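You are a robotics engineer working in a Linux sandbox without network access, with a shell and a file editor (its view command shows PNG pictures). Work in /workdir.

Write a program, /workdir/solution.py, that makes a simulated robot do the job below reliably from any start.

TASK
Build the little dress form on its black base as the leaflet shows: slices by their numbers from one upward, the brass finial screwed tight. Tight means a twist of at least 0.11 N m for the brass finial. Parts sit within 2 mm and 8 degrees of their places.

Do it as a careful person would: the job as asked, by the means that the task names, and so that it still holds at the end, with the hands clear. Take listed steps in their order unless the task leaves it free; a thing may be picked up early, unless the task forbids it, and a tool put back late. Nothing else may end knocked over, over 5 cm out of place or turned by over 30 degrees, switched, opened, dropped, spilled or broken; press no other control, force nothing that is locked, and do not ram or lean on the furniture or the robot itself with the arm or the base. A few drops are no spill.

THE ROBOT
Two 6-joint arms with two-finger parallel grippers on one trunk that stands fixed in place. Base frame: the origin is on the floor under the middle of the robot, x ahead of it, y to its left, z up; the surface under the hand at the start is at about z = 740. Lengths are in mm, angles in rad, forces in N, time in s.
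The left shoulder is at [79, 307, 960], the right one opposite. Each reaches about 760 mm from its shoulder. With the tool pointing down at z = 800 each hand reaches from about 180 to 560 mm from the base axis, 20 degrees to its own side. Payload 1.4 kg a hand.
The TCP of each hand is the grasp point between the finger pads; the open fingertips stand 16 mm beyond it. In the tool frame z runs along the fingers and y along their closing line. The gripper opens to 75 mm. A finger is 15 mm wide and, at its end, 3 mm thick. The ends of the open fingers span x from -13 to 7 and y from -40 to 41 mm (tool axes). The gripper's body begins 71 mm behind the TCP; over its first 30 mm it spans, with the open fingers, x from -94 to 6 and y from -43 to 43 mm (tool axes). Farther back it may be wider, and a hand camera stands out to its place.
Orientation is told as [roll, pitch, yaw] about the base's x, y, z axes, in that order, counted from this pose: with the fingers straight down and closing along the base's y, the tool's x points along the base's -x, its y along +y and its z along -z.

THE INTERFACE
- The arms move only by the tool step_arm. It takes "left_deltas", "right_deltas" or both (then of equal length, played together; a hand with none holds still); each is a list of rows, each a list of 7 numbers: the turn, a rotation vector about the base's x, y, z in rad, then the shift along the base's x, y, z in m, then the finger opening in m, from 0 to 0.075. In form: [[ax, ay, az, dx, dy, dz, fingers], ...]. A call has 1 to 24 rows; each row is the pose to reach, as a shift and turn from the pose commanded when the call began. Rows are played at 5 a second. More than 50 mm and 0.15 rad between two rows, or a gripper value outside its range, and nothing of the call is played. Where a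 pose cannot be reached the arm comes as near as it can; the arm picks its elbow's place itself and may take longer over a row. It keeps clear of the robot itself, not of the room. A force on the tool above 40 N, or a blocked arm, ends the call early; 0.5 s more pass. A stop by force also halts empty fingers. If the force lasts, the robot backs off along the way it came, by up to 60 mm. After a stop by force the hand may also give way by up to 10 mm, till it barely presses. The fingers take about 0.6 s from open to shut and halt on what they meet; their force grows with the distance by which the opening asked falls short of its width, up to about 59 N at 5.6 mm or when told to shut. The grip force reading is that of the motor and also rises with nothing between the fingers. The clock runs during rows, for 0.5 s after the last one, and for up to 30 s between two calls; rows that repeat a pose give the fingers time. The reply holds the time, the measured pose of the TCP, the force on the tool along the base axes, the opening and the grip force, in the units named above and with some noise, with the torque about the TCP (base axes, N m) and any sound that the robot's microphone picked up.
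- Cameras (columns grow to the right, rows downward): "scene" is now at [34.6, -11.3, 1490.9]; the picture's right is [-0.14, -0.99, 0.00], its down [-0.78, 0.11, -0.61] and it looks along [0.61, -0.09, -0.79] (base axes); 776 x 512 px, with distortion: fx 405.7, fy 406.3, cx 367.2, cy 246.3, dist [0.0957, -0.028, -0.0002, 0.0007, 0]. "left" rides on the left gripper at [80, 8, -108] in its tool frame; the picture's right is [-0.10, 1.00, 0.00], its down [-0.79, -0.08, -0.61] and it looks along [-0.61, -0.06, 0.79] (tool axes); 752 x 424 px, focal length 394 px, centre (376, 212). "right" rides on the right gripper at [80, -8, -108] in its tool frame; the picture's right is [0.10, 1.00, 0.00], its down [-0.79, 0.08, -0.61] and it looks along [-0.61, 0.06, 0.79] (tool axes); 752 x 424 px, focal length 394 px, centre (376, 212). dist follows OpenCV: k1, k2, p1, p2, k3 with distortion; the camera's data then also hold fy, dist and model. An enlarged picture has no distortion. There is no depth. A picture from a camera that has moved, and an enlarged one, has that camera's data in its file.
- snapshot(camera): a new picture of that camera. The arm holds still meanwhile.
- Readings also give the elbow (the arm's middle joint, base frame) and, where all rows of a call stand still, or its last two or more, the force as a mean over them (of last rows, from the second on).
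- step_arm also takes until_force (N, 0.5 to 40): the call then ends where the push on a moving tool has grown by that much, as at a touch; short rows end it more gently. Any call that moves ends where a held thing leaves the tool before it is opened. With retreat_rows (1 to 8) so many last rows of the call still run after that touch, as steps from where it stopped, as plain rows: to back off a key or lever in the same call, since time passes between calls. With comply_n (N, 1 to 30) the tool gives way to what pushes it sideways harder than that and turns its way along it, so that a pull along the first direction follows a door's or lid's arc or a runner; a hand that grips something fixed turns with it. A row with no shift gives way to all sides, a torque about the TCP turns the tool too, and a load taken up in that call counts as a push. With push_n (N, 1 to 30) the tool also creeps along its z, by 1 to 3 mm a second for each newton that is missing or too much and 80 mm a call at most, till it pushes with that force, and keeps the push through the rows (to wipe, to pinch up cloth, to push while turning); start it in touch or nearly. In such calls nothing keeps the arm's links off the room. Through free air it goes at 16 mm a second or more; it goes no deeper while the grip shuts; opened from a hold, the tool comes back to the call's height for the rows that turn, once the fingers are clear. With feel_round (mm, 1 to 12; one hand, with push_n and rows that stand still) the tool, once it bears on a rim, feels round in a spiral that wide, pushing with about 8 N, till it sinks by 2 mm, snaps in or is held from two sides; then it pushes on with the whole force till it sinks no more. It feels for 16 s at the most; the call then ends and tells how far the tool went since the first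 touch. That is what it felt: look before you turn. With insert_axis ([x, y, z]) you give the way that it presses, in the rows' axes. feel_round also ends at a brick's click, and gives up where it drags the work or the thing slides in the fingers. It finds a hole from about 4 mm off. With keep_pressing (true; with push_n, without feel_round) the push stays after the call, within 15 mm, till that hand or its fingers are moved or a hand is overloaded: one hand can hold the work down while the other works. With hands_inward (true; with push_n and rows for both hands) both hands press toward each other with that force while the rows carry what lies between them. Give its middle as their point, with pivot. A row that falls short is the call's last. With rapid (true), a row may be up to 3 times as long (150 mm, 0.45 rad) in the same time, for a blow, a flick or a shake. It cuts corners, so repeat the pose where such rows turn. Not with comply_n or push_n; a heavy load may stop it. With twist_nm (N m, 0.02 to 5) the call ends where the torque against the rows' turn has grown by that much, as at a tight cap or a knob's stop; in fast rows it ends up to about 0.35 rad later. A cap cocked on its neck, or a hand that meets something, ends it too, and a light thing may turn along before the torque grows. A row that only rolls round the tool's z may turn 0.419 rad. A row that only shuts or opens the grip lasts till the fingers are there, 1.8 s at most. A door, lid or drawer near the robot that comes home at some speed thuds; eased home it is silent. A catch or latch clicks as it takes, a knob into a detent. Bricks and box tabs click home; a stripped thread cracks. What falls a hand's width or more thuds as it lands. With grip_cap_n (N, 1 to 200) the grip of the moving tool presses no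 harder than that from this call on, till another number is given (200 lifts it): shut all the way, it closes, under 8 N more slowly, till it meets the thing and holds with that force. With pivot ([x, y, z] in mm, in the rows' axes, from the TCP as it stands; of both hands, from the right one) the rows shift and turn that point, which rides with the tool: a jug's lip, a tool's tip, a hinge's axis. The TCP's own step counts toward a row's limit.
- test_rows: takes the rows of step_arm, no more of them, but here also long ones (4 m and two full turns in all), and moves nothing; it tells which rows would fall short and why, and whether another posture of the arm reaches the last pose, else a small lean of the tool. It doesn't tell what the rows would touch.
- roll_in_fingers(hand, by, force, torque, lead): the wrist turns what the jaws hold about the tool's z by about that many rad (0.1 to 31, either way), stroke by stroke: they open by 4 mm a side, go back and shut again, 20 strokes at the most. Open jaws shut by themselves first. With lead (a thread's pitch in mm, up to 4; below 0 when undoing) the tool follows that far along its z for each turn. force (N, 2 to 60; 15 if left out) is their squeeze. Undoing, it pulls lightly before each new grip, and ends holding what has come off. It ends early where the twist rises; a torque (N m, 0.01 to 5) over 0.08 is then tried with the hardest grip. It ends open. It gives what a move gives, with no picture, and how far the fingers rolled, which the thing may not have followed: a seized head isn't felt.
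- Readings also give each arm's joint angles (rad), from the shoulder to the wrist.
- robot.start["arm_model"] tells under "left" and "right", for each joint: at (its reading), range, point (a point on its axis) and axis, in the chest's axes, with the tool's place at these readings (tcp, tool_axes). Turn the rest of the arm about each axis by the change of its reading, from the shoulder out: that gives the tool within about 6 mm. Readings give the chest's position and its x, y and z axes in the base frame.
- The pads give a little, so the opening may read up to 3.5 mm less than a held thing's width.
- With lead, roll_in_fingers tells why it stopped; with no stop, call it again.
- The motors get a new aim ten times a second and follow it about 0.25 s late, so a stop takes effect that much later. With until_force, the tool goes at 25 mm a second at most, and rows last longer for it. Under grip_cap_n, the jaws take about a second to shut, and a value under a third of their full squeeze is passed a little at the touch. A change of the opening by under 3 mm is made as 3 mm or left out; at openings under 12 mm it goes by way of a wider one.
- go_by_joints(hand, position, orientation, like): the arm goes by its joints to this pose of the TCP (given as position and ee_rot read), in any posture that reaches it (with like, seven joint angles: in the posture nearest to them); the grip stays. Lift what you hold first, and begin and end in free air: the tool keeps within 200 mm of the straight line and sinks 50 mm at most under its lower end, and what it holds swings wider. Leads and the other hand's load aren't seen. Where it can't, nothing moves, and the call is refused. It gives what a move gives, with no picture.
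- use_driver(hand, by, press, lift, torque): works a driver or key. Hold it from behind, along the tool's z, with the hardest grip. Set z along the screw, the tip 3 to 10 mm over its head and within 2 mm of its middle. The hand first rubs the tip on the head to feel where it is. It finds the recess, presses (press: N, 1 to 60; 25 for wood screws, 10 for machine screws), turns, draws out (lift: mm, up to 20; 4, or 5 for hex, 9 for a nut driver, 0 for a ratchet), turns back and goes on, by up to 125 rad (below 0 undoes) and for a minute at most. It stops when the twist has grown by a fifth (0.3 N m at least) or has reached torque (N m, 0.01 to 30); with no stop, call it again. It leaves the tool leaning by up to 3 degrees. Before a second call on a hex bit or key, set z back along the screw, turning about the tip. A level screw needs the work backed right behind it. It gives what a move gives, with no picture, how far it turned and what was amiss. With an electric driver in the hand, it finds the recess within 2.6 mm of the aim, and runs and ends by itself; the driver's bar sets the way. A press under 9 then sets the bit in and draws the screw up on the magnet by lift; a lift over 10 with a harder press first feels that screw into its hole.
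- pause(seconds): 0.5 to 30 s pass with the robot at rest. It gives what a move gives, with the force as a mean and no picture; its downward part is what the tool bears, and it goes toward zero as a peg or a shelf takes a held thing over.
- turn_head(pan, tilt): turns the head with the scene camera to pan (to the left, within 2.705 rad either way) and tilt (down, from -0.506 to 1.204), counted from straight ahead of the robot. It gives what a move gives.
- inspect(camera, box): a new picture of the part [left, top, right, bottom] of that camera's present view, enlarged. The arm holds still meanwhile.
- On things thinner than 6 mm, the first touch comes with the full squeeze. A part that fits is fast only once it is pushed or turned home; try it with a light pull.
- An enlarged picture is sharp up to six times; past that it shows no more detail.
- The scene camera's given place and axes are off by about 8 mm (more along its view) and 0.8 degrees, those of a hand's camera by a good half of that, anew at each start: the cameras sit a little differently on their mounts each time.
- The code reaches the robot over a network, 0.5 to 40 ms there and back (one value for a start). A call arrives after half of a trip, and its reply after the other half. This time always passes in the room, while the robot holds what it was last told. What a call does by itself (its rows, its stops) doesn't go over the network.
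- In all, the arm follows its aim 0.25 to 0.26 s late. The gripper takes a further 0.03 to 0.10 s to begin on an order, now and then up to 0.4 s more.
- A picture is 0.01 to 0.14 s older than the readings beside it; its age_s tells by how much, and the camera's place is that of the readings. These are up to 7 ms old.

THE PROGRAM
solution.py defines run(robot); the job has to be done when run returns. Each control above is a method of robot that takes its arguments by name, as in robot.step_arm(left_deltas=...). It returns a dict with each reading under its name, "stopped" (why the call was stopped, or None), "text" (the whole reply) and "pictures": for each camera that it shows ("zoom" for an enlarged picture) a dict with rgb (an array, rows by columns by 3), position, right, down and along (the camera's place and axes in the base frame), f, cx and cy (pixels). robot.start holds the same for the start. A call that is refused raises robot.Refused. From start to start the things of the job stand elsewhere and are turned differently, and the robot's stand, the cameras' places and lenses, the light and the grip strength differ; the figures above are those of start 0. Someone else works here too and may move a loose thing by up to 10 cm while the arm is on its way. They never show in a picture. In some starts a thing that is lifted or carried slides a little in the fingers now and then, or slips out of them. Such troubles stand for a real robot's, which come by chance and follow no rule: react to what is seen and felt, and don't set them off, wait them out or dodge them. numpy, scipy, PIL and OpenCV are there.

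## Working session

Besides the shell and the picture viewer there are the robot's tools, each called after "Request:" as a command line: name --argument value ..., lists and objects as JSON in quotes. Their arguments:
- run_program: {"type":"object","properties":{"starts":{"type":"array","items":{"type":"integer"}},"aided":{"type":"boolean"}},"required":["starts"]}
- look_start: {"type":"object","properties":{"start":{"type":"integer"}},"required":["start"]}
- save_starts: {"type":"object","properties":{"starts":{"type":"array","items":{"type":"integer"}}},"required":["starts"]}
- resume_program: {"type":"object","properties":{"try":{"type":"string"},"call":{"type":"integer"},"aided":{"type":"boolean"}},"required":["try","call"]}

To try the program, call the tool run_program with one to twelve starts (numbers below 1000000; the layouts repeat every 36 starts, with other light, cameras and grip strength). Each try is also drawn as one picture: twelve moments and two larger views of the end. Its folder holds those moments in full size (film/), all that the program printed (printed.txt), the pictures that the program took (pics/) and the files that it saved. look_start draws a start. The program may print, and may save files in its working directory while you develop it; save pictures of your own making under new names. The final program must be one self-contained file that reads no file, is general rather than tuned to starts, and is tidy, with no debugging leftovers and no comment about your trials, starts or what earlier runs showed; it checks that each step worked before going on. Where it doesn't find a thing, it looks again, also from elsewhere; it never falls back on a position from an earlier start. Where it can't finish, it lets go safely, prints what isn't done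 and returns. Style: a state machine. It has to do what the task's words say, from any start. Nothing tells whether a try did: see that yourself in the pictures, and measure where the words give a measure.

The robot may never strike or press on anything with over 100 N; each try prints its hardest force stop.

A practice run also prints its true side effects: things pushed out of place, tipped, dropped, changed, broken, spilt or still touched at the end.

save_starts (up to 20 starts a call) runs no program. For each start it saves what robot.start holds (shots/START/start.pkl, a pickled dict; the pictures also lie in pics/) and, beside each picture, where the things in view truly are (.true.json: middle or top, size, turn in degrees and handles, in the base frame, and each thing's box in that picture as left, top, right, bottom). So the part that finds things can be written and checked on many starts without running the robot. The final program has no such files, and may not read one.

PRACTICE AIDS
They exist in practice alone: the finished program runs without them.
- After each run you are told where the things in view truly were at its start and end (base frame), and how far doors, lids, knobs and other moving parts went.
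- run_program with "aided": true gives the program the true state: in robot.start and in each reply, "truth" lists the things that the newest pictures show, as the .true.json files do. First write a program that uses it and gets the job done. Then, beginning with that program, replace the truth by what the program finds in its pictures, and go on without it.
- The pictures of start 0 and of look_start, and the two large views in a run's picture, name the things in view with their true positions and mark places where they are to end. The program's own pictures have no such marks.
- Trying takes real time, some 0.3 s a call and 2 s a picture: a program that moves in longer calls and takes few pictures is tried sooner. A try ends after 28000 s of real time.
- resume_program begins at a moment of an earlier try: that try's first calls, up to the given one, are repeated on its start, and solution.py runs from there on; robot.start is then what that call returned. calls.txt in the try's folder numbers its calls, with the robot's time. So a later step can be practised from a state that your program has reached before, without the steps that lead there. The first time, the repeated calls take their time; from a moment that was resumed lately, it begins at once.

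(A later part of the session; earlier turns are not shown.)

```bash
cd /workdir && cat src/e_plan.py src/f_gauge.py
```

```text
# ---------------------------------------------------------------- grips, obstacles and ways

PITCHES = np.radians([14, 21, 28, 34, 40, 46, 50, 53, 56])
BACK_OFF = 80.0  # how far the hand stands back along its fingers before and after a grip
TRUNK = np.array([[-300.0, -470.0, 760.0], [165.0, 470.0, 900.0]])
FINGER_BALLS = np.array([[0, 1, 11, 7], [-2, 3, -2, 10], [-16, 3, -8, 9], [-6, 7, -22, 15], [-30, 5, -24, 13],
                         [-8, 13, -48, 19], [-42, 12, -48, 20], [-74, 12, -56, 20]], float)
HAND_BALLS = np.array([[-16, -24, -84, 27], [-16, 24, -84, 27], [-72, -24, -84, 27], [-72, 24, -84, 27],
                       [-44, 0, -118, 38], [-44, 0, -166, 48], [22, 0, -108, 14], [52, 0, -112, 12]], float)
FOREARM_BALLS = np.array([[245, 0, 60, 52], [185, 0, 60, 45], [125, 0, 60, 45], [65, 0, 55, 50]], float)


@dataclass
class Grip:
    pose: np.ndarray  # of the TCP in the part's frame
    width: float
    opening: float
    cost: float


@dataclass
class Move:
    cost: float
    arm: Arm
    grip: Grip
    goal: np.ndarray  # where the part is to be let go
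    final: bool  # whether that is its seat


def pinch(point, yaw, pitch, depth):
    """The tool pose whose fingertips cover a point and reach depth below it."""
    T = tool(yaw, pitch)
    ahead = min(depth * (1 / np.tan(pitch) - np.tan(pitch)) / 2, 5.0)
    corner = np.array(point) - [ahead * np.cos(yaw), ahead * np.sin(yaw), depth]
    return shift(*corner - apply(T, [6, 0, 16])) @ T


def grips(name):
    """Keyed parts are taken by the peg, face to face or slanted face to far corner; round ones by their wall."""
    spare = 11.0 if name == "stem" else 18.0
    if name == "finial":
        holds = [(-0.5, yaw, 21.8, pitch) for yaw in (0, np.pi) for pitch in (-0.42, -0.22, 0.0, 0.22, 0.45, 0.7)]
        holds += [(4.15, yaw, 26.3, pitch) for yaw in (-np.pi / 2, np.pi / 2) for pitch in np.linspace(0.1, 0.8, 6)]
        return [Grip(inv(LYING) @ shift(x, 0, 10.9) @ tool(yaw, pitch) @ shift(z=-10.5), width, width + spare,
                     2 * (pitch + 0.25) ** 2) for x, yaw, width, pitch in holds]
    if name in ("neck", "disc"):
        height, depth, width = (10.0, 6.0, 30.0) if name == "neck" else (5.0, 4.0, 32.0)
        holds = [((0, 0, height), yaw, depth, width, 0.0) for yaw in np.radians(np.arange(0, 360, 15))]
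    else:
        height, slant = HEIGHT[name] + 5.0, np.radians(20.5)
        holds = [((0, 0, height), yaw, 3.8, 12.0, 0.6) for yaw in (0, np.pi)]
        holds += [((-1.4 * side, 2.2, height), yaw - side * slant, 3.8, 21.5, 0.0)
                  for side in (-1, 1) for yaw in (-np.pi / 2, np.pi / 2)]
    return [Grip(pinch(point, yaw, pitch, depth), width, width + spare, cost + 10 * (pitch - 0.66) ** 2)
            for point, yaw, depth, width, cost in holds for pitch in PITCHES]


def held_take(arm):
    """The grip that an arm has already, as a take: (arm, grips, their costs)."""
    return arm, [Grip(inv(arm.load[1]), arm.width, arm.width + 14, 0.0)], np.zeros(1)


def part_balls(name, T):
    """Balls of (x, y, z, radius) that cover a part."""
    shape = SHAPE[name]
    half = np.ptp(shape.points, axis=0) / 2
    radius = max(half[1], half[2]) + 2
    reach = max(half[0] - half[1], 0)
    return np.array([[*apply(T, shape.middle + [x, 0, 0]), radius] for x in ({-reach, 0, reach})])


def arm_balls(arm, Q, opening, load=None, tips=True):
    """Balls that cover the forearm, the hand and its load: their centres for each row of joint angles, and radii."""
    jaws = np.concatenate([(FINGER_BALLS[0 if tips else 3:] + [0, opening / 2, 0, 0]) * [1, s, 1, 1] for s in (1, -1)])
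    balls = np.concatenate([jaws, HAND_BALLS, [[84, -8 * SIDE[arm.hand], -113, 20]]]
                           + ([part_balls(*load)] if load else []))
    frames = arm.frames(np.atleast_2d(Q))
    centres = [points[:, :3] @ frame[:, :3, :3].swapaxes(1, 2) + frame[:, None, :3, 3]
               for points, frame in ((balls, frames[6]), (FOREARM_BALLS, frames[2]))]
    return np.concatenate(centres, 1), np.r_[balls[:, 3], FOREARM_BALLS[:, 3]]


def in_camera(arm, Q, point):
    """A point in the frame of the hand's camera, for each row of joint angles."""
    cameras = arm.model(Q) @ arm.mount
    return ((point - cameras[:, :3, 3])[:, None] @ cameras[:, :3, :3])[:, 0]


def part_posts(name, T):
    """Upright cylinders of (x, y, radius, top) that cover a part."""
    shape = SHAPE[name]
    top = apply(T, shape.points)[:, 2].max()
    if lean(T) > 0.3:
        return [[*apply(T, shape.middle)[:2], shape.radius, top]]
    half = np.ptp(shape.points, axis=0) / 2
    reach = max(half[0] - half[1], 0)
    posts = [[*apply(T, shape.middle + [x, 0, 0])[:2], half[1] + 1, T[2, 3] + HEIGHT[name]] for x in {-reach, 0, reach}]
    return posts + [[T[0, 3], T[1, 3], 4.0 if name == "neck" else 13.0, top]]


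class Room:
    """What stands where, and the room that this leaves to the arms."""

    def __init__(self):
        self.base = None
        self.loose = {}  # poses of the parts that lie on the table
        self.built = 0  # how many parts of ORDER stand, the base among them
        self.fixtures = np.zeros((0, 4))
        self.spots = np.zeros((0, 2))  # places on the table top that are far enough from its edges

    def seat(self, name):
        return self.base @ shift(z=SEAT[name])

    def things(self, without=()):
        stacked = [(name, self.seat(name)) for name in ORDER[:self.built]]
        return [(name, T) for name, T in stacked + list(self.loose.items()) if name not in without]

    def covers(self):
        return [(SHAPE[name], T) for name, T in self.things()]

    def posts(self, without=()):
        return np.concatenate([self.fixtures] + [part_posts(name, T) for name, T in self.things(without)])

    @staticmethod
    def clearance(arm, Q, posts, opening, load=None, tips=True, other=None):
        """The least distance from the arm and its load to anything, for each row of joint angles."""
        centres, radii = arm_balls(arm, Q, opening, load, tips)
        aside = np.hypot(centres[..., :1] - posts[:, 0], centres[..., 1:2] - posts[:, 1]) - posts[:, 2]
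        above = centres[..., 2:] - posts[:, 3]
        things = np.hypot(np.maximum(aside, 0), np.maximum(above, 0)).min(-1)
        own = apply(inv(arm.stand(arm.errors)), centres)
        trunk = norm(np.maximum(np.maximum(TRUNK[0] - own, own - TRUNK[1]), 0))
        column = np.hypot(norm(own[..., :2] - shoulder(arm.hand)[:2]), np.maximum(own[..., 2] - 980, 0)) - 90
        nearest = np.minimum(np.minimum(things, centres[..., 2] - TABLE), np.minimum(trunk, column))
        if other is not None:
            nearest = np.minimum(nearest, (norm(centres[:, :, None] - other[0].reshape(-1, 3))
                                           - np.tile(other[1], len(other[0])) - 25).min(-1))
        return np.nan_to_num((nearest - radii).min(-1), nan=-99.0)

    def route(self, arm, goal, other):
        """Joint waypoints from where the arm is to the goal, by way of up to two free poses."""
        posts, start, balls = self.posts(), arm.q, arm_balls(other, other.q, other.opening, other.load)

        def room(Q):
            return self.clearance(arm, Q, posts, arm.opening, arm.load, other=balls)

        def leg(a, b):
            return np.linspace(a, b, int((abs(b - a) * [1.5, 1.5, 1.2, 1, 1, 1]).max() / 0.05) + 2)

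        def clear(a, b):
            Q = leg(a, b)
            away = np.minimum(norm(Q - start), norm(Q - goal))
            return (room(Q) > np.minimum(ends + 60 * away, wanted)).all()

        ends = min(room([start, goal]).min() - 2, 20)
        random = np.random.default_rng(0)
        pool = np.concatenate([(start + (goal - start) * random.random((600, 1)) + random.normal(0, spread, (600, 6)))
                               for spread in (0.15, 0.3, 0.5)])
        pool = pool[slack(pool) > 0.08]
        pool = pool[(arm.model(pool)[:, 2, 2] < 0.1) & (room(pool) > 30)]
        pool = pool[np.argsort(norm(pool - start) + norm(pool - goal))]
        for wanted in (28, 14):
            stops = [] if clear(start, goal) else None
            firsts, lasts = [], []
            for q in pool[:0 if stops == [] else 400]:
                first, last = clear(start, q), clear(q, goal)
                if first and last:
                    stops = [q]
                    break
                firsts += [q] * int(first)
                lasts += [q] * int(last)
            if stops is None:
                stops = next(([a, b] for a in firsts[:15] for b in lasts[:15] if clear(a, b)), None)
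            if stops is not None:
                corners = [start] + stops + [goal]
                return np.concatenate([leg(a, b)[::-2][::-1] for a, b in zip(corners, corners[1:])])
        raise Trouble(f"no free way for the {arm.hand} arm")

    def grip_costs(self, arm, T, options, posts, back=BACK_OFF, rise=35.0):
        """For each grip, how awkward it is to take or leave a part at T; infinite where it cannot be done."""
        at = T @ np.array([grip.pose for grip in options])
        Q = arm.solve(np.stack([at, at @ shift(z=-back / 2), at @ shift(z=-back), shift(z=rise) @ at], 1))
        spare = np.minimum(slack(Q).min(1), slack(Q[:, 0]) - 0.02)
        costs = np.full(len(options), np.inf)
        for i in np.nonzero(spare > 0.06)[0]:
            room = self.clearance(arm, Q[i], posts, options[i].opening, tips=False).min()
            if room > 0:
                costs[i] = options[i].cost + 4 * max(0.3 - spare[i], 0) + max(22 - room, 0) / 12 + max(6 - room, 0)
        return costs

    def seat_costs(self, arm, name, options):
        """For each grip, how awkward it is to seat the part, and the seat turned as suits that grip best."""
        posts, seat = self.posts([name]), self.seat(name)
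        seats = seat @ turn(2, np.radians(np.arange(0, 360, 15) if name in ROUND else [0]))
        costs = np.array([self.grip_costs(arm, T, options, posts, 40, 42) for T in seats])
        if name == "finial":  # its first turn is made in the same grip
            costs = np.max([np.roll(costs, k, 0) for k in range(5)], 0)
        return costs.min(0), seats[costs.argmin(0)]

    def watch_post(self, watcher, arm, T):
        """Joint angles at which the idle arm sees a seat across the line of sight of the tool that works at T."""
        grid = np.meshgrid([240, 300, 360, 420], [120, 200, 280, 360, 440], [-0.5, -0.25, 0, 0.25, 0.5])
        x, y, askew = (axis.ravel() for axis in grid)
        spots = np.c_[x, -SIDE[watcher.hand] * y, np.full(len(x), max(T[2, 3] + 10, 890))]
        ray = T[:3, 3] - [0, 0, 25] - spots
        Q = watcher.solve(shift(*spots.T) @ tool(np.arctan2(ray[:, 1], ray[:, 0]) + askew,
                                                1.1 + np.arctan2(ray[:, 2], norm(ray[:, :2]))))
        Q = np.concatenate([Q, [watcher.q]])
        ray = T[:3, 3] - [0, 0, 25] - (watcher.model(Q) @ watcher.mount)[:, :3, 3]
        local = unit(in_camera(watcher, Q, T[:3, 3] - [0, 0, 25]))
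        framed = (abs(local[:, 0]) < 0.56) & (local[:, 1] < -0.05) & (local[:, 1] > -0.33) & (local[:, 2] > 0)
        balls = arm_balls(arm, arm.solve(np.array([T, T @ shift(z=-40), shift(z=40) @ T])), 40)
        room = self.clearance(watcher, Q, self.posts(), watcher.opening, other=balls)
        across = abs(np.sin(np.arctan2(ray[:, 1], ray[:, 0]) - heading(T @ DOWN)))
        costs = (4 * (1 - across) + abs(norm(ray) - 400) / 200 + np.maximum(70 - room, 0) / 30 + abs(local[:, 0])
                 + 3 * abs(ray[:, 2]) / norm(ray) + 0.8 * (norm(Q - watcher.q) > 0))
        costs = np.where(framed & (slack(Q) > 0.1) & (room > 15), costs, np.inf)
        if not np.isfinite(costs).any():
            raise Trouble("no place from which to watch the seat")
        return Q[costs.argmin()]

    def lookout(self, arm, other, point, side):
        """Joint angles at which the hand's camera looks down at a point, from about this bearing off the shoulder."""
        away, bearing, height, askew = (axis.ravel() for axis in np.meshgrid(
            [120, 200, 280, 360, 440], np.arange(-1.2, 1.3, 0.15), [930, 980, 1040, 1100], [-0.3, 0, 0.3]))
        towards = point - shoulder(arm.hand)
        yaw = np.arctan2(towards[1], towards[0]) + bearing
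        pitch = np.maximum(np.arctan2(away + 60, height + 110 - point[2]) - 0.45, 0)
        Q = arm.solve(shift(point[0] - away * np.cos(yaw), point[1] - away * np.sin(yaw), height) @ tool(yaw + askew, pitch))
        local = in_camera(arm, Q, point)
        room = self.clearance(arm, Q, self.posts(), arm.opening, other=arm_balls(other, other.q, other.opening))
        slope = local[:, :2] / local[:, 2:]
        costs = abs(bearing - side) + norm(local) / 200 + 2 * norm(slope - [0, -0.2])
        return Q[np.where((slack(Q) > 0.2) & (room > 70), costs, np.inf).argmin()]

    def showing(self, arm, watcher):
        """Joint angles that turn the underside of the held part towards the watcher's camera."""
        camera = watcher.pose @ watcher.mount
        Q = np.random.default_rng(0).uniform([-0.5, -0.5, 0.8, -1.3, 0.4, -1.8], [1.3, 1.0, 2.4, 1.3, 2.7, 1.8], (60000, 6))
        part = inv(camera) @ chain(arm.hand, Q)[-1] @ arm.load[1]
        ray = unit(part[:, :3, 3])
        costs = (6 * (1 - (ray * part[:, :3, 2]).sum(1)) + abs(norm(part[:, :3, 3]) - 300) / 200 + norm(Q - arm.q) / 2)
        index = np.nonzero((abs(ray[:, 0]) < 0.55) & (ray[:, 1] < -0.05) & (ray[:, 1] > -0.35) & (ray[:, 2] > 0))[0]
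        index = index[np.argsort(costs[index])[:200]]
        room = self.clearance(arm, Q[index], self.posts(), arm.opening, arm.load,
                              other=arm_balls(watcher, watcher.q, watcher.opening))
        return Q[index[(room > 45).argmax()]]

    def free_spots(self, name):
        """Places where a part can be put down in any direction, and how much room is left round it."""
        posts = self.posts([name])
        room = (norm(self.spots[:, None] - posts[:, :2]) - posts[:, 2]).min(1) - SHAPE[name].radius
        return self.spots[room > 10], room[room > 10]

    def direct_move(self, name, takes):
        """The best of the takes, given as (arm, grips, costs), that carries the part straight to its seat."""
        moves = []
        for arm, options, taking in takes:
            seating, seats = self.seat_costs(arm, name, options)
            i = (taking + seating).argmin()
            moves.append(Move(taking[i] + seating[i], arm, options[i], seats[i], True))
        return min(moves, key=lambda move: move.cost)

    def staging_move(self, name, takes, arms, origin):
        """The best of the takes that puts the part down where a second grip can carry it to its seat."""
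        posts = self.posts([name])
        spots, room = self.free_spots(name)
        yaws = np.radians(np.arange(0, 360, 15))
        places = (shift(spots[:, :1], spots[:, 1:], TABLE) @ turn(2, yaws)).reshape(-1, 4, 4)
        places = places @ LYING if name == "finial" else places
        extra = np.repeat(np.maximum(50 - room, 0) / 40 + norm(spots - origin[:2]) / 600, len(yaws))

        def shortlist(choices):
            picked = {}
            for cost, a, i in sorted((cost, a, i) for a, choice in enumerate(choices) for i, cost in enumerate(choice[2])):
                if np.isfinite(cost) and len(picked) < 8:
                    picked.setdefault((a, i // 3), (cost, choices[a][0], choices[a][1][i]))
            return list(picked.values())

        def guess(choices):
            return np.min([cost + 4 * np.maximum(0.5 - slack(joints(arm.hand, places @ grip.pose)), 0)
                           for cost, arm, grip in choices], 0)

        firsts = shortlist(takes)
        seconds = shortlist([(arm, grips(name), self.seat_costs(arm, name, grips(name))[0]) for arm in arms])
        best = Move(np.inf, None, None, None, False)
        if not (firsts and seconds and len(places)):
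            return best
        guesses = extra + guess(firsts) + guess(seconds)
        for tried, k in enumerate(np.argsort(guesses)[:600]):
            if best.arm and (tried > 60 or guesses[k] > best.cost):
                break
            first = [cost + self.grip_costs(arm, places[k], [grip], posts)[0] for cost, arm, grip in firsts]
            second = min(cost + self.grip_costs(arm, places[k], [grip], posts)[0] for cost, arm, grip in seconds)
            if min(first) + second + extra[k] < best.cost:
                best = Move(min(first) + second + extra[k], *firsts[np.argmin(first)][1:], places[k], False)
        return best

    def staging(self, name, arms, holder):
        """How to put down the part that the holder has in its hand."""
        move = self.staging_move(name, [held_take(holder)], arms, holder.held[:3, 3])
        if not move.arm:
            raise Trouble("there is no place to put it down")
        return move

    def plan(self, name, arms, holder=None):
        """How to move a part that lies on the table, or that the holder has in its hand."""
        if holder:
            takes = [held_take(holder)]
        else:
            takes = [(arm, grips(name), self.grip_costs(arm, self.loose[name], grips(name), self.posts([name])))
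                     for arm in arms]
        move = self.direct_move(name, takes)
        if move.cost > (5 if holder else 3):
            staging = self.staging_move(name, takes, arms, (holder.held if holder else self.loose[name])[:3, 3])
            move = staging if staging.cost + 1 < move.cost else move
        if not np.isfinite(move.cost):
            raise Trouble(f"no way to bring the {name} to its seat")
        return move


# ---------------------------------------------------------------- measuring a held part against the stack

ALIGNING = np.array([18, 18, 15, 1, 1, 0.35])  # how much each error counts when a part is lined up with its peg


class Gauge:
    """Tracks the held part against the top of the stack, with the holder's camera and, from the side, the watcher's."""

    def __init__(self, arm, watcher, shape, top, side_top, twist):
        self.arm, self.watcher, self.shape = arm, watcher, shape
        self.top, self.side_top = top, side_top  # the seat as each of the two arms knows it
        self.twist, self.spread, self.below = twist, np.eye(3) * 1.5 ** 2, None

    @property
    def goal(self):
        return self.top @ self.twist

    @property
    def error(self):
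        """The nudge that takes the seat to the held part."""
        return gap(self.arm.held, self.goal)

    def fuse(self, place, scatter):
        surprise = place - self.top[:3, 3]
        excess = max(1.0, surprise @ inv(self.spread + scatter) @ surprise / 16)
        gain = self.spread @ inv(self.spread + scatter * excess)
        self.top = shift(*gain @ surprise) @ self.top
        self.spread = self.spread - gain @ self.spread

    def measure(self, apart=True):
        """The error, measured anew; the stack's height is only taken while the part is apart from it."""
        arm, part = self.arm, SHAPE[self.arm.load[0]]
        self.spread = self.spread + np.eye(3) * 0.8 ** 2
        middle, radius = (arm.held[:3, 3] + self.top[:3, 3]) / 2, max(part.radius + 4, 34)
        view = arm.look(middle, radius)
        arm.follow_load(view)
        if apart:
            fit = view.find(self.shape, self.top, weights([0.008, 0.008, 0.02], 1.5), 3)
            self.fuse(fit.pose[:3, 3], view.scatter(fit))
        side = self.watcher.look(middle, radius)
        across = shift(*self.side_top[:3, 3] - self.top[:3, 3])
        side.covers += [(shape, across @ T) for shape, T in view.covers]
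        if apart:
            self.below = side.find(self.shape, self.side_top, weights([0.008, 0.008, 0.02], 1.0), 3)
        below = self.below
        side.covers.append((self.shape, below.pose))
        above = side.find(part, shift(*below.pose[:3, 3] - self.top[:3, 3]) @ arm.held, weights(0.015, 2.0), 5)
        self.fuse(arm.held[:3, 3] - above.pose[:3, 3] + below.pose[:3, 3], side.scatter(above) + side.scatter(below))
        return self.error

    def align(self, height, aside):
        """Bring the held part to this height over its seat and this far aside from it."""
        target = np.r_[0, 0, 0, aside, height]
        for tried in range(6):
            if norm((self.measure() - target) * ALIGNING) < 0.75 + 0.08 * tried:
                return
            self.arm.settle(shift(*target[3:]) @ self.goal, 0.64, self.arm.load[1], ALIGNING, 5)

    def sink(self, height, aside=(0, 0)):
        """Lower the held part towards this height; returns the height that it gets to."""
        self.arm.glide(shift(*np.r_[aside, height] - self.error[3:]) @ self.arm.pose, 3, True, False)
        return self.measure(apart=False)[5]

    def released(self, name):
        """What each camera that sees the released part makes of it: the nudge from its seat to it."""
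        shape = SHAPE[name]
        for arm, top in ((self.arm, self.top), (self.watcher, self.below.pose if self.below else self.side_top)):
            goal = top @ self.twist
            fit = arm.look(apply(goal, shape.middle), shape.radius + 14).find(shape, goal, weights(0.04, [2, 2, 4]), 12)
            if fit.quality > 0.35:
                yield gap(fit.pose, goal)
```

```bash
cd /workdir && cat src/g_survey.py src/h_wrench.py devtail.py build.py lg.sh
```

```text
# ---------------------------------------------------------------- surveying the table with the scene camera

CELL = 3.0
GRID = np.stack(np.meshgrid(np.arange(150, 1100, CELL), np.arange(-1000, 1000, CELL), TABLE + 4, indexing="ij"), -1)[:, :, 0]
IN_REACH = np.min([norm(GRID - shoulder(hand)) for hand in SIDE], 0) < 850
LARGE = 16000.0  # a blob of more square mm than this is no single part
ALL_ROUND = turn(2, np.radians(np.arange(0, 360, 15)))
RECOGNISED = 0.42  # the least score with which a part is taken for found
NUMERALS = (  # as printed on the slices: a bit for each square mm, a word for each row
    "070 0f0 3f0 770 670 070 070 070 070 070 070 070 070 070 7ff 7ff",
    "020 1fc 3fe 70e 70e 00e 00e 01c 078 0f0 1e0 3c0 380 780 7fe 7fe",
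    "060 3fc 3fe 70e 20e 00e 01c 0f8 0fc 01e 00e 60e 70e 7fe 3fc 1f8",
    "010 03c 07c 07c 0dc 0dc 19c 39c 31c 61c e1f fff fff 01c 01c 01c",
    "3fc 3fe 3fc 300 700 700 7fc 7fe 78e 00f 007 007 70e 79e 3fc 0f0",
    "000 000 000 3e0 660 600 c00 fe0 e60 e30 630 666 3e6 000 000 000",
    "7fe 7ff 7fe 00e 00c 01c 038 038 070 070 0e0 0e0 0e0 1c0 1c0 1c0",
    "0f0 3fc 39e 70e 70e 70e 39c 1f8 3fc 70e 70e 706 70e 78e 3fc 0f0",
    "000 000 000 3c0 660 e60 c30 670 7f0 330 060 666 7c6 000 000 000")


@dataclass
class Find:
    name: str
    score: float
    pose: np.ndarray
    view: View
    eye: np.ndarray


def legibility(view, name, T):
    """How well the top of a slice at pose T shows its number on both sides of the peg."""
    ink = np.float32([[int(bit) for bit in f"{int(row, 16):012b}"] for row in NUMERALS[SLICES.index(name)].split()])
    x, y = np.meshgrid(np.arange(-28.5, 29), np.arange(9.5, -10, -1))
    face = view.sample(view.tones(), view.project(apply(T, np.stack([x, y, 0 * x + HEIGHT[name]], -1)))).mean(2)
    match = cv2.matchTemplate(-face, cv2.GaussianBlur(np.pad(ink, 1), (0, 0), 0.5), cv2.TM_CCOEFF_NORMED)
    return max(0.0, match[:, :3].max() + match[:, -3:].max()) / 2


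def silhouette(view, shape, T):
    mask = np.zeros(view.rgb.shape[:2], np.uint8)
    for piece in shape.pieces:
        cv2.fillConvexPoly(mask, cv2.convexHull(view.project(apply(T, piece)).round().astype(np.int32)), 1)
    return mask


def resting(name):
    """A part's pose on the table when it is not turned."""
    return shift(z=TABLE) @ (LYING if name == "finial" else np.eye(4))


def laid_flat(name, T, eye):
    """The resting pose that looks most like T from the eye."""
    flat = turn(2, heading(T @ inv(resting(name)))) @ resting(name)
    middle, wanted = apply(T, SHAPE[name].middle), apply(flat, SHAPE[name].middle)
    return shift(*eye + (middle - eye) * (wanted[2] - eye[2]) / (middle[2] - eye[2]) - wanted) @ flat


def recognise(view, point, width, names):
    """A find for each part that might make a blob of this half width."""
    green = view.tint(1, 0)
    things = green < np.percentile(green, 80) - 0.13
    for name in names:
        shape, rest = OUTLINE[name], resting(name)
        if not width - 22 < np.ptp(shape.points[:, 1]) / 2 < 2 * width + 6:
            continue
        prior = laid_flat(name, shift(*point - apply(rest, shape.middle)) @ rest, view.eye)
        turns = inv(rest) @ ALL_ROUND[:1 if name in ("neck", "disc") else None] @ rest
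        fit = view.find(shape, prior, weights([0.015, 0.015, 0.15], [8, 8, 6]), 8 + shape.radius / 3, turns)
        options = [(1.0, fit)]
        if name in KEYED:
            back = shift(*apply(fit.pose, shape.middle * [2, 2, 0]) - fit.pose[:3, 3]) @ fit.pose @ turn(2, np.pi)
            fits = fit, view.find(shape, back, weights([0.015, 0.015, 0.05], 5), 4)
            options = [(0.4 + 0.7 * legibility(view, name, fit.pose) if name in SLICES else 1.0, fit) for fit in fits]
        share, fit = max(options, key=lambda option: option[0] * option[1].quality)
        inside = silhouette(view, shape, fit.pose)
        around = cv2.distanceTransform(1 - inside, cv2.DIST_L2, 3) < 5 * view.scale(fit.pose)
        thing = view.brass() > 0.5 if shape.knurled else things
        overlap = (thing & (inside > 0)).sum() / max(1, (thing & around | (inside > 0)).sum())
        yield Find(name, share * np.sqrt(fit.quality) * overlap ** 2, fit.pose, view, view.eye)


class Chart:
    """A plan of the table, made from one wide picture: where its top shows and where something stands on it."""

    def __init__(self, view):
        self.view, self.pixels = view, view.project(GRID)
        shown = view.inside(self.pixels, 1)
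        green = np.where(shown, view.sample(view.tint(1, 0), self.pixels), -1)
        usual = np.percentile(green[shown & (GRID[..., 0] < 800)], 80)
        nearby = ndimage.maximum_filter(ndimage.uniform_filter(green, 7), 45)
        labels = ndimage.label(ndimage.binary_opening(green > np.clip(nearby, usual - 0.1, usual) - 0.12))[0]
        areas = np.bincount(labels[labels > 0], minlength=1)
        self.bare = (areas > areas.max() / 8)[labels]
        top = self.bare.astype(np.uint8)
        self.top = cv2.fillConvexPoly(top, cv2.convexHull(cv2.findNonZero(top)), 1) > 0 if top.any() else self.bare

    def behind(self, covers):
        """The cells that shapes, given as (shape, pose), hide."""
        mask = sum((silhouette(self.view, *cover) for cover in covers), np.zeros(self.view.size[::-1], np.float32))
        return self.view.sample(mask, self.pixels) > 0.5

    def blobs(self):
        """The cells in the middle of what stands on the table and its half widths; lone things come first."""
        things = ndimage.binary_opening(self.top & ~self.bare, iterations=2)
        depth = ndimage.gaussian_filter(ndimage.distance_transform_edt(things) * CELL, 1.0)
        labels = ndimage.label(things)[0]
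        large = np.bincount(labels.ravel()) * CELL ** 2 > LARGE
        peaks = (depth == ndimage.maximum_filter(depth, 9)) & (depth > 4) & (depth < 75) & IN_REACH
        return sorted(((cell, depth[cell]) for cell in zip(*np.nonzero(peaks))),
                      key=lambda blob: (large[labels[blob[0]]], -blob[1]))

    def furnish(self, room):
        """Tell the room of the large things on the table, of what may stand beyond it and of its free top."""
        def distance(cells):
            return ndimage.distance_transform_edt(~cells) * CELL

        def fence(cells, height):
            points = GRID[cells & ~ndimage.binary_erosion(cells) & IN_REACH, :2]
            points = points[np.unique((points // 20).astype(int), axis=0, return_index=True)[1]]
            return np.c_[points, np.full((len(points), 2), [8, TABLE + height])]

        depth = GRID[..., :2] @ room.base[:2, 1]
        depth -= depth[self.top].min()
        things = ndimage.binary_opening(self.top & ~self.bare & (distance(self.behind(room.covers())) > 25), iterations=3)
        labels = ndimage.label(things)[0]
        large = [labels == k for k in np.nonzero(np.bincount(labels.ravel()) * CELL ** 2 > LARGE)[0] if k]
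        fences = [fence(cells, 260 if depth[cells].max() > depth[self.top].max() - 120 else 80) for cells in large]
        beyond = distance(self.top)
        fences += [fence((abs(beyond - away) < CELL) & (depth > 170), height) for away, height in ((44, 112), (100, 260))]
        room.fixtures = np.concatenate(fences)
        free = (distance(sum(large, ~self.top)) > 55) & (norm(GRID[..., :2] - room.base[:2, 3]) < 480) & IN_REACH
        room.spots = GRID[::10, ::10, :2][free[::10, ::10]]


def search(eye, names, wanted, covers):
    """Look at the blobs that the covers leave unexplained till the wanted parts are found; eye is the head or an arm."""
    chart, views, found = Chart(eye.look()), [], {}
    known = chart.behind(covers + chart.view.covers)
    for cell, width in chart.blobs()[:45]:
        if all(name in found and found[name].score > 0.6 for name in wanted):
            break
        if known[cell]:
            continue
        point = GRID[cell]
        view = next((view for view in views
                     if view.inside(view.project(point), (1.5 * width + 18) * view.scale(shift(*point)))), None)
        if view is None:
            view = eye.look(point, 70)
            views.append(view)
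        best = max(recognise(view, point, width, names), key=lambda find: find.score, default=None)
        if best and best.score > (found[best.name].score if best.name in found else RECOGNISED):
            found[best.name] = best
            known |= chart.behind([(SHAPE[best.name], best.pose)])
    return list(found.values())


class Head:
    """The scene camera."""

    def __init__(self, robot):
        self.robot, self.lens, self.fix = robot, robot.start["pictures"]["scene"], np.eye(4)

    @property
    def camera(self):
        return camera_pose(self.lens) @ self.fix

    def aim(self, pan, tilt):
        self.robot.turn_head(pan=pan, tilt=tilt)
        self.lens = self.robot.snapshot(camera="scene")["pictures"]["scene"]

    def look(self, point=(500, 0, TABLE), radius=2000.0):
        box = zoom_box(self.lens, self.camera, point, radius)
        return View(self.robot.inspect(camera="scene", box=box)["pictures"]["zoom"], self.camera)

    def level(self, finds):
        """Correct the camera's height and lean, and the finds with it, so that the parts stand flat on the table."""
        rows, vague = [0, 1, 5], weights(0.05, 30)
        total, pull = weights(0.014, 10)[np.ix_(rows, rows)], np.zeros(3)
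        for find in finds:
            fit = find.view.fit(OUTLINE[find.name], find.pose, find.pose, vague, (0.8, 0.5, 0.35, 0.35))
            x, y = fit.pose[:2, 3] - self.camera[:2, 3]
            rate = np.array([[1, 0, 0], [0, 1, 0], [y, -x, 1]])
            trust = inv(inv(fit.information / 4 + vague)[np.ix_(rows, rows)] + np.diag([0.005, 0.005, 2.0]) ** 2)
            total += rate.T @ trust @ rate
            pull += rate.T @ trust @ gap(laid_flat(find.name, fit.pose, self.camera[:3, 3]), fit.pose)[rows]
        change = np.zeros(6)
        change[rows] = np.linalg.solve(total, pull)
        self.fix = inv(camera_pose(self.lens)) @ nudge(self.camera, change)
        for find in finds:
            find.pose, find.eye = self.camera @ inv(find.view.camera) @ find.pose, self.camera[:3, 3]

    def posture(self, room, covers=()):
        """How the top of the finished stack stands against the base: its sideways offset and its twist."""
        seat, trust = room.seat("finial"), weights([0.004, 0.004, 0.3], [4, 4, 0.05])
        view = self.look(room.base[:3, 3], 75)
        view.covers = room.covers()
        base = view.find(SHAPE["base"], room.base, trust, 6)
        view = self.look(apply(seat, [0, 0, -25]), 65)
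        view.covers = [(SHAPE["finial"], seat), *covers]
        top = view.find(TOP, seat, trust, 12, turn(2, np.radians(np.arange(-80, 41, 8))))
        if top.quality < FOUND:
            raise Trouble("the top of the form is not to be seen")
        origin = base.pose if base.quality > FOUND else room.base
        return (top.pose - origin)[:3, 3] * [1, 1, 0], wrap(heading(top.pose) - heading(origin))


# ---------------------------------------------------------------- turning the finial

WRENCH_PITCH = np.radians(55)
KNURL = 21.8  # the finial's width where it is gripped


def knurl_grip(point, yaw):
    return shift(*point) @ pinch((0, 0, 8.5), yaw, WRENCH_PITCH, 5.0)


def stroke_range(room, arm):
    """The tool yaws, the lowest and the highest, between which an arm can turn the finial in one grip."""
    yaws = np.radians(np.arange(-120, 121, 3))
    Q = arm.solve(np.array([knurl_grip(room.seat("finial")[:3, 3] + 3 * UP, yaw) for yaw in yaws]))
    runs = ndimage.label((slack(Q) > 0.14) & (room.clearance(arm, Q, room.posts(), 42, tips=False) > 3))[0]
    yaws = yaws[runs == np.bincount(runs, runs > 0).argmax()] if runs.any() else np.zeros(1)
    spare = max(yaws[-1] - yaws[0] - 1.9, 0) / 2
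    return yaws[0] + spare, yaws[-1] - spare


class Wrench:
    """An arm that grips the finial from the side and swings round it."""

    def __init__(self, arm, span, top):
        self.arm, (self.low, self.high) = arm, span
        self.top, self.rise, self.yaw = top, 6.5, self.low  # the disc's top, the finial's height over it, the tool's yaw
        self.centres = {}  # where this arm finds the axis of the undisturbed stack, by the tool's yaw

    @property
    def point(self):
        return self.top[:3, 3] + self.rise * UP

    @property
    def bearing(self):
        return np.arctan2(self.top[1, 3], self.top[0, 3])

    @property
    def hides_top(self):
        """Whether the hand stands between the head and the stack."""
        return abs(self.yaw - self.bearing) < 0.6

    @property
    def aside(self):
        """The end of the stroke at which the head sees the stack best."""
        return max(self.low, self.high, key=lambda yaw: abs(yaw - self.bearing))

    def centre(self, yaw):
        yaws = sorted(self.centres)
        return np.array([np.interp(yaw, yaws, axis) for axis in np.array([self.centres[y] for y in yaws]).T])

    def path(self, yaw, step, change=np.zeros(3)):
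        shares = np.linspace(0, 1, int(abs(yaw - self.yaw) / step) + 2)[1:]
        return self.arm.solve(np.array([knurl_grip(self.point + t * change, self.yaw + t * (yaw - self.yaw)) for t in shares]))

    def measure(self):
        """Find the top of the stack and the finial on it."""
        view = self.arm.look(self.top[:3, 3] - 8 * UP, 44)
        view.covers.append((SHAPE["finial"], shift(z=self.rise) @ self.top))
        below = view.find(TOP, self.top, weights([0.01, 0.01, 0.05], 2.5), 7, turn(2, [-0.3, -0.15, 0, 0.15]))
        view.covers[-1] = TOP, below.pose
        above = view.find(SHAPE["finial"], below.pose @ shift(z=self.rise), weights(0.01, [0.3, 0.3, 2]), 3)
        if min(below.quality, above.quality) < 0.33:
            raise Trouble("the finial is not to be seen on its stud")
        self.top = standing(*below.pose[:2, 3], heading(below.pose), below.pose[2, 3])
        self.rise = above.pose[2, 3] - below.pose[2, 3]

    def swing(self, yaw):
        """Go round the finial with open jaws and look at it from there."""
        change = self.centre(yaw) - self.centre(self.yaw) if self.centres else np.zeros(3)
        self.arm.follow(self.path(yaw, 0.12, change), exact=True)
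        self.top, self.yaw = shift(*change) @ self.top, yaw
        self.measure()

    def take(self, yaw, force, within=1.6):
        self.swing(yaw)
        self.arm.settle(knurl_grip(self.point, yaw), within, tries=2)
        self.arm.grip(KNURL, force)

    def release(self):
        self.arm.jaws(42)

    def turn(self, yaws, **options):
        """Turn the gripped finial through these tool yaws, over the stack's axis; true if a twist limit ended it."""
        path = []
        for yaw in yaws:
            change = (self.centre(yaw) - self.top[:3, 3]) * [1, 1, 0] + (self.centre(yaw) - self.centre(self.yaw)) * UP
            steps = self.path(yaw, 0.08, change)
            path += [*steps, steps[-1]]
            self.top, self.yaw = shift(*change) @ self.top, yaw
        stopped = self.arm.follow(path, free=False, **options)
        if stopped:
            self.yaw = heading(self.arm.pose @ DOWN)
            self.top = shift(*self.centre(self.yaw) - self.top[:3, 3]) @ self.top
        return stopped




# ---- dev tail
import pickle as _pk, time as _tm, traceback as _tb, io as _io
np.set_printoptions(precision=1,suppress=True,linewidth=200)
LOG=[]; FITS=[]; STATE=dict(n=0,pic=0,clock=0.,truth=None)
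_SL={(87,56):1,(87,57):2,(86,57):3,(81,54):4,(67,44):5,(70,45):6,(76,53):7,(79,55):8,(87,52):9}
_NM={'bun foot':'foot','turned stem':'stem','hem plate':'hem','shoulder piece':'shoulder','form neck':'neck','neck disc':'disc','brass finial':'finial','form base':'base'}
def tname(t): return 'slice %d'%_SL.get((int(t['size'][0]),int(t['size'][1])),0) if t['name']=='form slice' else _NM.get(t['name'])
def tr(*names): return ' '.join('%s%s y%d t%s'%(tname(t),np.array(t['centre'],int),t['yaw'],t.get('tilt')) for t in STATE['truth'] or [] if tname(t) in names)
class _Rec:
    def __init__(s,r): s.r=r; s.start=r.start; s.Refused=r.Refused
    def __getattr__(s,name):
        def f(**k):
            r=getattr(s.r,name)(**k); STATE['n']+=1; STATE['clock']=r.get('clock',STATE['clock'])
            for p in r.get('pictures',{}).values(): STATE['pic']+=1; p['pic']=STATE['pic']
            if 'truth' in r and r['truth']: STATE['truth']=r['truth']
            LOG.append(dict(n=STATE['n'],name=name,args=k,r={a:b for a,b in r.items() if a!='pictures'},pics={c:{a:b for a,b in p.items() if a!='rgb'} for c,p in r.get('pictures',{}).items()}))
            for l in r.get('text','').split('\n'):
                if any(w in l for w in ('sound','heard','click','thud','crack','reach','stopped','microph','left the','slip')): say('TEXT',l)
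            return r
        return f
_out=open('dev.txt','w')
def say(*a): _print('%d|%d|%.0f'%(STATE['n']+globals().get('N0',0),STATE['pic'],STATE['clock']),*a,file=_out,flush=True)
_print=print
def print(*a): say('PRINT',*a); _print(*a)
_vi=View.__init__
def _init(s,picture,*a,**k): _vi(s,picture,*a,**k); s.pic=picture.get('pic',0)
View.__init__=_init
def _name(shape): return next((k for k,v in [*SHAPE.items(),*OUTLINE.items(),('top',TOP),('socket',SOCKET)] if v is shape),getattr(shape,'name','fingers'))
def _wrap(fn):
    def g(s,shape,*a,**k):
        STATE['depth']=STATE.get('depth',0)+1
        try: r=fn(s,shape,*a,**k)
        finally: STATE['depth']-=1
        if not STATE['depth'] and not STATE.get('mute'): FITS.append(dict(pic=s.pic,name=_name(shape),pose=r.pose,q=r.quality,info=r.information,length=r.length,camera=s.camera,f=s.f,c=s.centre,px=s.outline(shape,r.pose)[1].astype(np.float32),covers=[(_name(c),T) for c,T in s.covers],width=STATE.get('width'),args=a))
        return r
    return g
View.fit=_wrap(View.fit); View.find=_wrap(View.find)
_fg=fingers
def fingers(w): STATE['width']=w; return _fg(w)
_st=stack
def stack(n): s=_st(n); s.name='stack%d'%n; return s
def _after(cls,name,log):
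    fn=getattr(cls,name)
    def g(s,*a,**k):
        n=len(FITS); c=STATE['n']
        try: r=fn(s,*a,**k)
        except Exception: say(' x',name,*['%.0f'%(100*f['q']) for f in FITS[n:]]); raise
        t=log(s,r,FITS[n:],*a)
        if t: say(' '+name,*['%.0f'%(100*f['q']) for f in FITS[n:]],*t)
        return r
    setattr(cls,name,g)
def _d(e): return np.degrees(e[:3]),e[3:]
_after(Arm,'sight',lambda s,r,F,sh,T,w,*a:(s.hand[0],w,*_d(gap(max(F,key=lambda f:f['q'])['pose'],T))))
_after(Arm,'find_fingers',lambda s,r,F:(r,s.mount[:3,3]))
_after(Arm,'grip',lambda s,r,F,*a:(s.width,*a,*[f['q'].__round__(2) for f in FITS[-1:]]))
_fl=Arm.follow_load
def _follow(s,v,loose=False):
    H=s.load[1]; n=len(FITS); _fl(s,v,loose); d=gap(inv(H)@s.load[1],np.eye(4))
    if loose or norm(d[3:])>1 or norm(d[:3])>.03: say(' inhand',*['%.0f'%(100*f['q']) for f in FITS[n:]],*_d(d))
Arm.follow_load=_follow
_after(Gauge,'measure',lambda s,r,F:(*_d(r),'dv',(s.arm.held-F[-3]['pose'])[:3,3]-(F[-1]['pose']-F[-2]['pose'])[:3,3]) if len(F)>3 else ('down',r[3:]))
_after(Gauge,'sink',lambda s,r,F,h,*a:('STUCK',h,r) if r>h+3 else 0)
_rl=Gauge.released
def _released(s,n):
    for e in _rl(s,n): say(' released %.0f'%(100*FITS[-1]['q']),*_d(e),tr(n)); yield e
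Gauge.released=_released
_after(Wrench,'measure',lambda s,r,F:('yaw %.0f'%np.degrees(s.yaw),s.top[:3,3],'tw %.0f rise %.2f'%(np.degrees(heading(s.top))+90,s.rise),tr('finial','neck')))
_after(Wrench,'turn',lambda s,r,F,y:(r,'yaw %.0f'%np.degrees(s.yaw),s.arm.readings[s.arm.hand+'_wrist_force'],s.arm.readings[s.arm.hand+'_torque']) if r or len(y)>1 else 0)
def _offsets():
    T={tname(t):t for t in STATE['truth'] or []}; out=[]
    for k in ORDER:
        if k not in T: continue
        t=T[k]; P=SHAPE[k].points; m=(P.min(0)+P.max(0))/2; y=np.radians(t['yaw']); c=np.array(t['centre'][:2])-(turn(2,y)[:2,:2]@m[:2])
        out.append('%s%s:%.0f,%.0f,%d'%(k[0],k[-1],*c%100,t['yaw']+90))
    return out[-9::2]
_after(Head,'posture',lambda s,r,F,*a:(r[0][:2],'%.1f'%np.degrees(r[1]),*_offsets()))
_se=search
def search(eye,names,wanted,covers):
    STATE['mute']=1
    try: r=_se(eye,names,wanted,covers)
    finally: STATE['mute']=0
    say(' search',getattr(eye,'hand','head'),*['%s%s:%.0f'%(f.name[0],f.name[-1],100*f.score)+(str(f.pose[:2,3].round()) if len(r)<5 else '') for f in r]); return r
class _P(_pk.Pickler):
    def persistent_id(s,o):
        if isinstance(o,_Rec): return 'robot'
        if isinstance(o,type) and globals().get(o.__name__) is o: return o.__name__
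def _dump(job,state):
    for x in [job.head]+job.arms: x.lens=dict(x.lens,rgb=np.zeros(x.lens['rgb'].shape[:2]+(0,)))
    for k in ('pictures','truth'): job.arms[0].readings.pop(k,0)
    with open('st_%d_%s_%s.pkl'%(STATE['n']+globals().get('N0',0),job.name.replace(' ',''),state),'wb') as f: _P(f).dump(job)
def _state(name):
    fn=getattr(Job,name)
    def g(s):
        if name in ('choose','carry','thread','engage','screw','tighten','straighten','recover','calibrate','find_key'): _dump(s,name)
        if name in ('pick','put_down','carry'): m=s.move; say('==' if name=='pick' else '--',name,s.name,s.arm.hand,np.degrees([heading(m.grip.pose@DOWN),lean(m.grip.pose@DOWN)]).round(),m.final,'%.1f'%m.cost,(s.room.loose[s.name] if name=='pick' else m.goal)[:2,3].round())
        elif name not in ('choose','replan','insert','seat','check'): say('--',name)
        try: return fn(s)
        except Exception as e:
            if not isinstance(e,Trouble): say(_tb.format_exc()[-600:])
            raise
    setattr(Job,name,g)
for _n in 'begin survey calibrate choose pick find_key replan put_down carry insert seat check thread engage screw tighten straighten finish recover give_up'.split():
    if hasattr(Job,_n): _state(_n)
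_run=run
def run(robot):
    t=_tm.time(); robot=_Rec(robot)
    try:
        if 'RESUME' in globals():
            u=_pk.Unpickler(open(RESUME,'rb')); u.persistent_load=lambda k: robot if k=='robot' else globals()[k]; job=u.load()
            globals().get('patch',lambda j:0)(job); job.run(getattr(job,globals().get('FROM') or RESUME[:-4].split('/')[-1].split('_',3)[3]))
        else: _run(robot)
    except Exception: say(_tb.format_exc()); print('CRASH',_tb.format_exc()[-700:])
    finally: _pk.dump((LOG,FITS),open('log.pkl','wb')); say('real',round(_tm.time()-t),'cpu',round(_tm.process_time()))
import sys,glob
# build.py (dev build) | final | core | resume RUN CALL [extra.py]
src=''.join(open(f).read() for f in sorted(glob.glob('/workdir/src/*.py')))
open('/workdir/tmp/core.py','w').write(src)
a=sys.argv[1] if len(sys.argv)>1 else ''
extra=''
if a=='resume':
    f=sorted(glob.glob(f'/workdir/runs/{sys.argv[2]}*/st_{sys.argv[3]}_*.pkl'))[0]; print(f); extra=f'\nRESUME={f!r}; N0={int(sys.argv[3])}\n'+''.join(open(x).read() for x in sys.argv[4:])
elif a.endswith('.py'): extra=open(a).read()
if a=='final': open('/workdir/solution.py','w').write(src.rstrip()+'\n')
elif a!='core': open('/workdir/solution.py','w').write(src+extra+open('/workdir/devtail.py').read())
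#!/bin/bash
# lg.sh RUN [grep -v pattern]: compact dev log
d=$(ls -d /workdir/runs/$1* | tail -1); grep -v -e "${2:-zzzz}" -e '^ *[~^]*$' $d/dev.txt | cut -c1-170 | sed 's/  */ /g; s/\[ /[/g; s/\([0-9]\)\.\([] ]\)/\1\2/g'
```

```bash
cd /workdir && ./lg.sh 027 | tail -50; ls runs/027_start1 | head -50
```

```text
857|125|1062 measure 69 18 down [-0.8 0.6 3.4]
857|125|1062 -- thread
859|125|1067 TEXT heard: thud
860|125|1069 TEXT heard: thud, thud
860|125|1069 -- engage
864|126|1080 x measure 34 21
864|126|1080 PRINT finial: the finial is not to be seen on its stud
864|126|1080 -- recover
866|126|1082 -- engage
868|127|1085 x measure 33 18
868|127|1085 PRINT finial: the finial is not to be seen on its stud
868|127|1085 -- recover
870|127|1088 -- engage
872|128|1090 x measure 32 21
872|128|1090 PRINT finial: the finial is not to be seen on its stud
872|128|1090 -- recover
874|128|1093 -- engage
876|129|1095 x measure 35 18
876|129|1095 PRINT finial: the finial is not to be seen on its stud
876|129|1095 -- recover
878|129|1098 -- engage
880|130|1101 x measure 34 24
880|130|1101 PRINT finial: the finial is not to be seen on its stud
880|130|1101 -- recover
882|130|1103 -- engage
884|131|1106 x measure 36 21
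884|131|1106 PRINT finial: the finial is not to be seen on its stud
884|131|1106 -- recover
886|131|1109 -- engage
888|132|1112 x measure 33 22
888|132|1112 PRINT finial: the finial is not to be seen on its stud
888|132|1112 -- recover
890|132|1115 -- engage
892|133|1118 x measure 35 17
892|133|1118 PRINT finial: the finial is not to be seen on its stud
892|133|1118 -- recover
894|133|1120 -- engage
896|134|1123 x measure 32 20
896|134|1123 PRINT finial: the finial is not to be seen on its stud
896|134|1123 -- recover
898|134|1125 -- engage
900|135|1128 x measure 29 23
900|135|1128 PRINT finial: the finial is not to be seen on its stud
900|135|1128 -- recover
902|135|1131 -- engage
904|136|1134 x measure 30 18
904|136|1134 PRINT finial: the finial is not to be seen on its stud
904|136|1134 -- give_up
904|136|1134 PRINT Not done: the finial is not tight
906|136|1141 real 534 cpu 61
calls.txt
dev.txt
film
film.png
log.pkl
pics
printed.txt
solution.py
st_549_slice8_carry.pkl
st_577_slice9_choose.pkl
st_590_slice9_carry.pkl
st_619_shoulder_choose.pkl
st_638_shoulder_choose.pkl
st_651_shoulder_carry.pkl
st_675_neck_choose.pkl
st_686_neck_find_key.pkl
st_699_neck_choose.pkl
st_711_neck_find_key.pkl
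st_716_neck_carry.pkl
st_749_disc_choose.pkl
st_759_disc_carry.pkl
st_779_finial_choose.pkl
st_797_finial_choose.pkl
st_810_finial_carry.pkl
st_857_finial_thread.pkl
st_860_finial_engage.pkl
st_864_finial_recover.pkl
st_866_finial_engage.pkl
st_868_finial_recover.pkl
st_870_finial_engage.pkl
st_872_finial_recover.pkl
st_874_finial_engage.pkl
st_876_finial_recover.pkl
st_878_finial_engage.pkl
st_880_finial_recover.pkl
st_882_finial_engage.pkl
st_884_finial_recover.pkl
st_886_finial_engage.pkl
st_888_finial_recover.pkl
st_890_finial_engage.pkl
st_892_finial_recover.pkl
st_894_finial_engage.pkl
st_896_finial_recover.pkl
st_898_finial_engage.pkl
st_900_finial_recover.pkl
st_902_finial_engage.pkl
```

```bash
cd /workdir && ./lg.sh 027 | awk -F'|' '$1>=749 && $1<=860'
```

```text
749|82|933 released 73 [-0 -0.1 -0.1] [-0.4 -2.2 0.6] neck[497 10 1021] y-88 t0
749|82|933 == pick disc left [45 40] True 0.5 [349 136]
751|83|941 sight 80 l disc [0.1 -0.2 -0 ] [-0.2 -1 0.3]
753|84|942 sight 81 l disc [0.1 -0 -0 ] [-0 0.7 0.1]
757|85|947 grip 30.7 32.0 0.9
759|86|948 inhand 87 87 [0.3 -0.2 0 ] [-0.5 -0 0.1]
759|86|948 -- carry disc left [46 40] True 0.6 [493 18]
761|87|955 sight 47 r stack [-0 0 0.7] [1.6 -0.7 -0.4]
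762|88|955 inhand 69 76 [-0.9 0.5 -0.1] [-0.1 -0.1 0 ]
763|89|955 sight 71 l stack [-0.1 0.1 2.1] [1.2 -0.4 0.4]
766|91|957 measure 80 79 72 79 [0 0.2 0.1] [-0.1 0.7 21 ] dv [0.2 -0.4 -0 ]
770|93|960 measure 75 80 72 70 [-0.3 0.3 0.1] [-0 -0.6 20 ] dv [0.1 -0.4 -0.1]
773|95|962 measure 80 89 down [-0.6 -0.1 9.3]
776|97|964 measure 72 73 down [0.4 -0.9 0.2]
779|98|966 released 82 [-0.2 -0.7 -0 ] [-0.5 -2.1 0.4] disc[498 9 1027] y72 t0
779|98|966 == pick finial right [-104 90] False 2.1 [587 -394]
781|99|973 sight 62 93 r finial [-0 -0 1.2] [0 -4 0.2]
783|100|974 sight 55 80 r finial [-0 -0.1 0.9] [1.7 0.8 1 ]
787|101|980 grip 26.2 26.3 0.65
789|102|981 inhand 65 74 [0.2 -0.1 -0.6] [-1.8 2.6 0.1]
789|102|981 -- put_down finial right [-104 90] False 2.1 [540 -379]
791|103|983 inhand 78 78 [0 -0.1 -0.3] [-0.3 0.3 -0 ]
799|104|997 == pick finial right [0 77] True 0.4 [541 -379]
801|105|1002 sight 49 73 r finial [0 0 0.3] [-0.2 0.6 0.2]
803|106|1003 sight 49 76 r finial [-0 -0 0] [0.9 -2.5 -0 ]
808|107|1009 grip 20.8 21.8 0.83
810|108|1010 inhand 82 82 [-0.2 0.2 -0 ] [-1.1 0.1 -0.4]
810|108|1010 -- carry finial right [-1 77] True 0.5 [493 18]
815|109|1025 sight 52 l stack [0.4 0.2 1.4] [-1.1 -0.8 -1.8]
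816|110|1025 inhand 81 81 [-0 0.1 -0 ] [-0 0 0]
817|111|1025 sight 48 r stack [0.1 0.1 0 ] [-0.6 0.5 1.3]
820|113|1027 measure 71 68 65 58 [-0.6 1.2 0 ] [-1.1 1.1 7.8] dv [-1.6 -3 -2 ]
827|115|1034 measure 68 54 62 68 [-0.3 1.6 0.2] [0.5 -0.2 6.5] dv [-0.5 -1.8 -1.5]
834|117|1041 measure 68 65 17 55 [-1 1.5 1 ] [-0.3 -1.4 5.9] dv [-0.4 -0.9 -0.1]
841|119|1047 measure 69 42 18 25 [-0.5 1.5 1.7] [0.4 0.4 7.7] dv [0.4 -0.2 -2.8]
847|121|1053 measure 69 39 9 35 [-1.4 1 0.3] [0.3 0.8 7.6] dv [0.1 -0.3 2.8]
854|123|1060 measure 70 29 33 28 [-0.6 0.1 -0.1] [-0.2 1 13.7] dv [-0.1 -0.3 5.4]
857|125|1062 measure 69 18 down [-0.8 0.6 3.4]
857|125|1062 -- thread
859|125|1067 TEXT heard: thud
860|125|1069 TEXT heard: thud, thud
860|125|1069 -- engage
```

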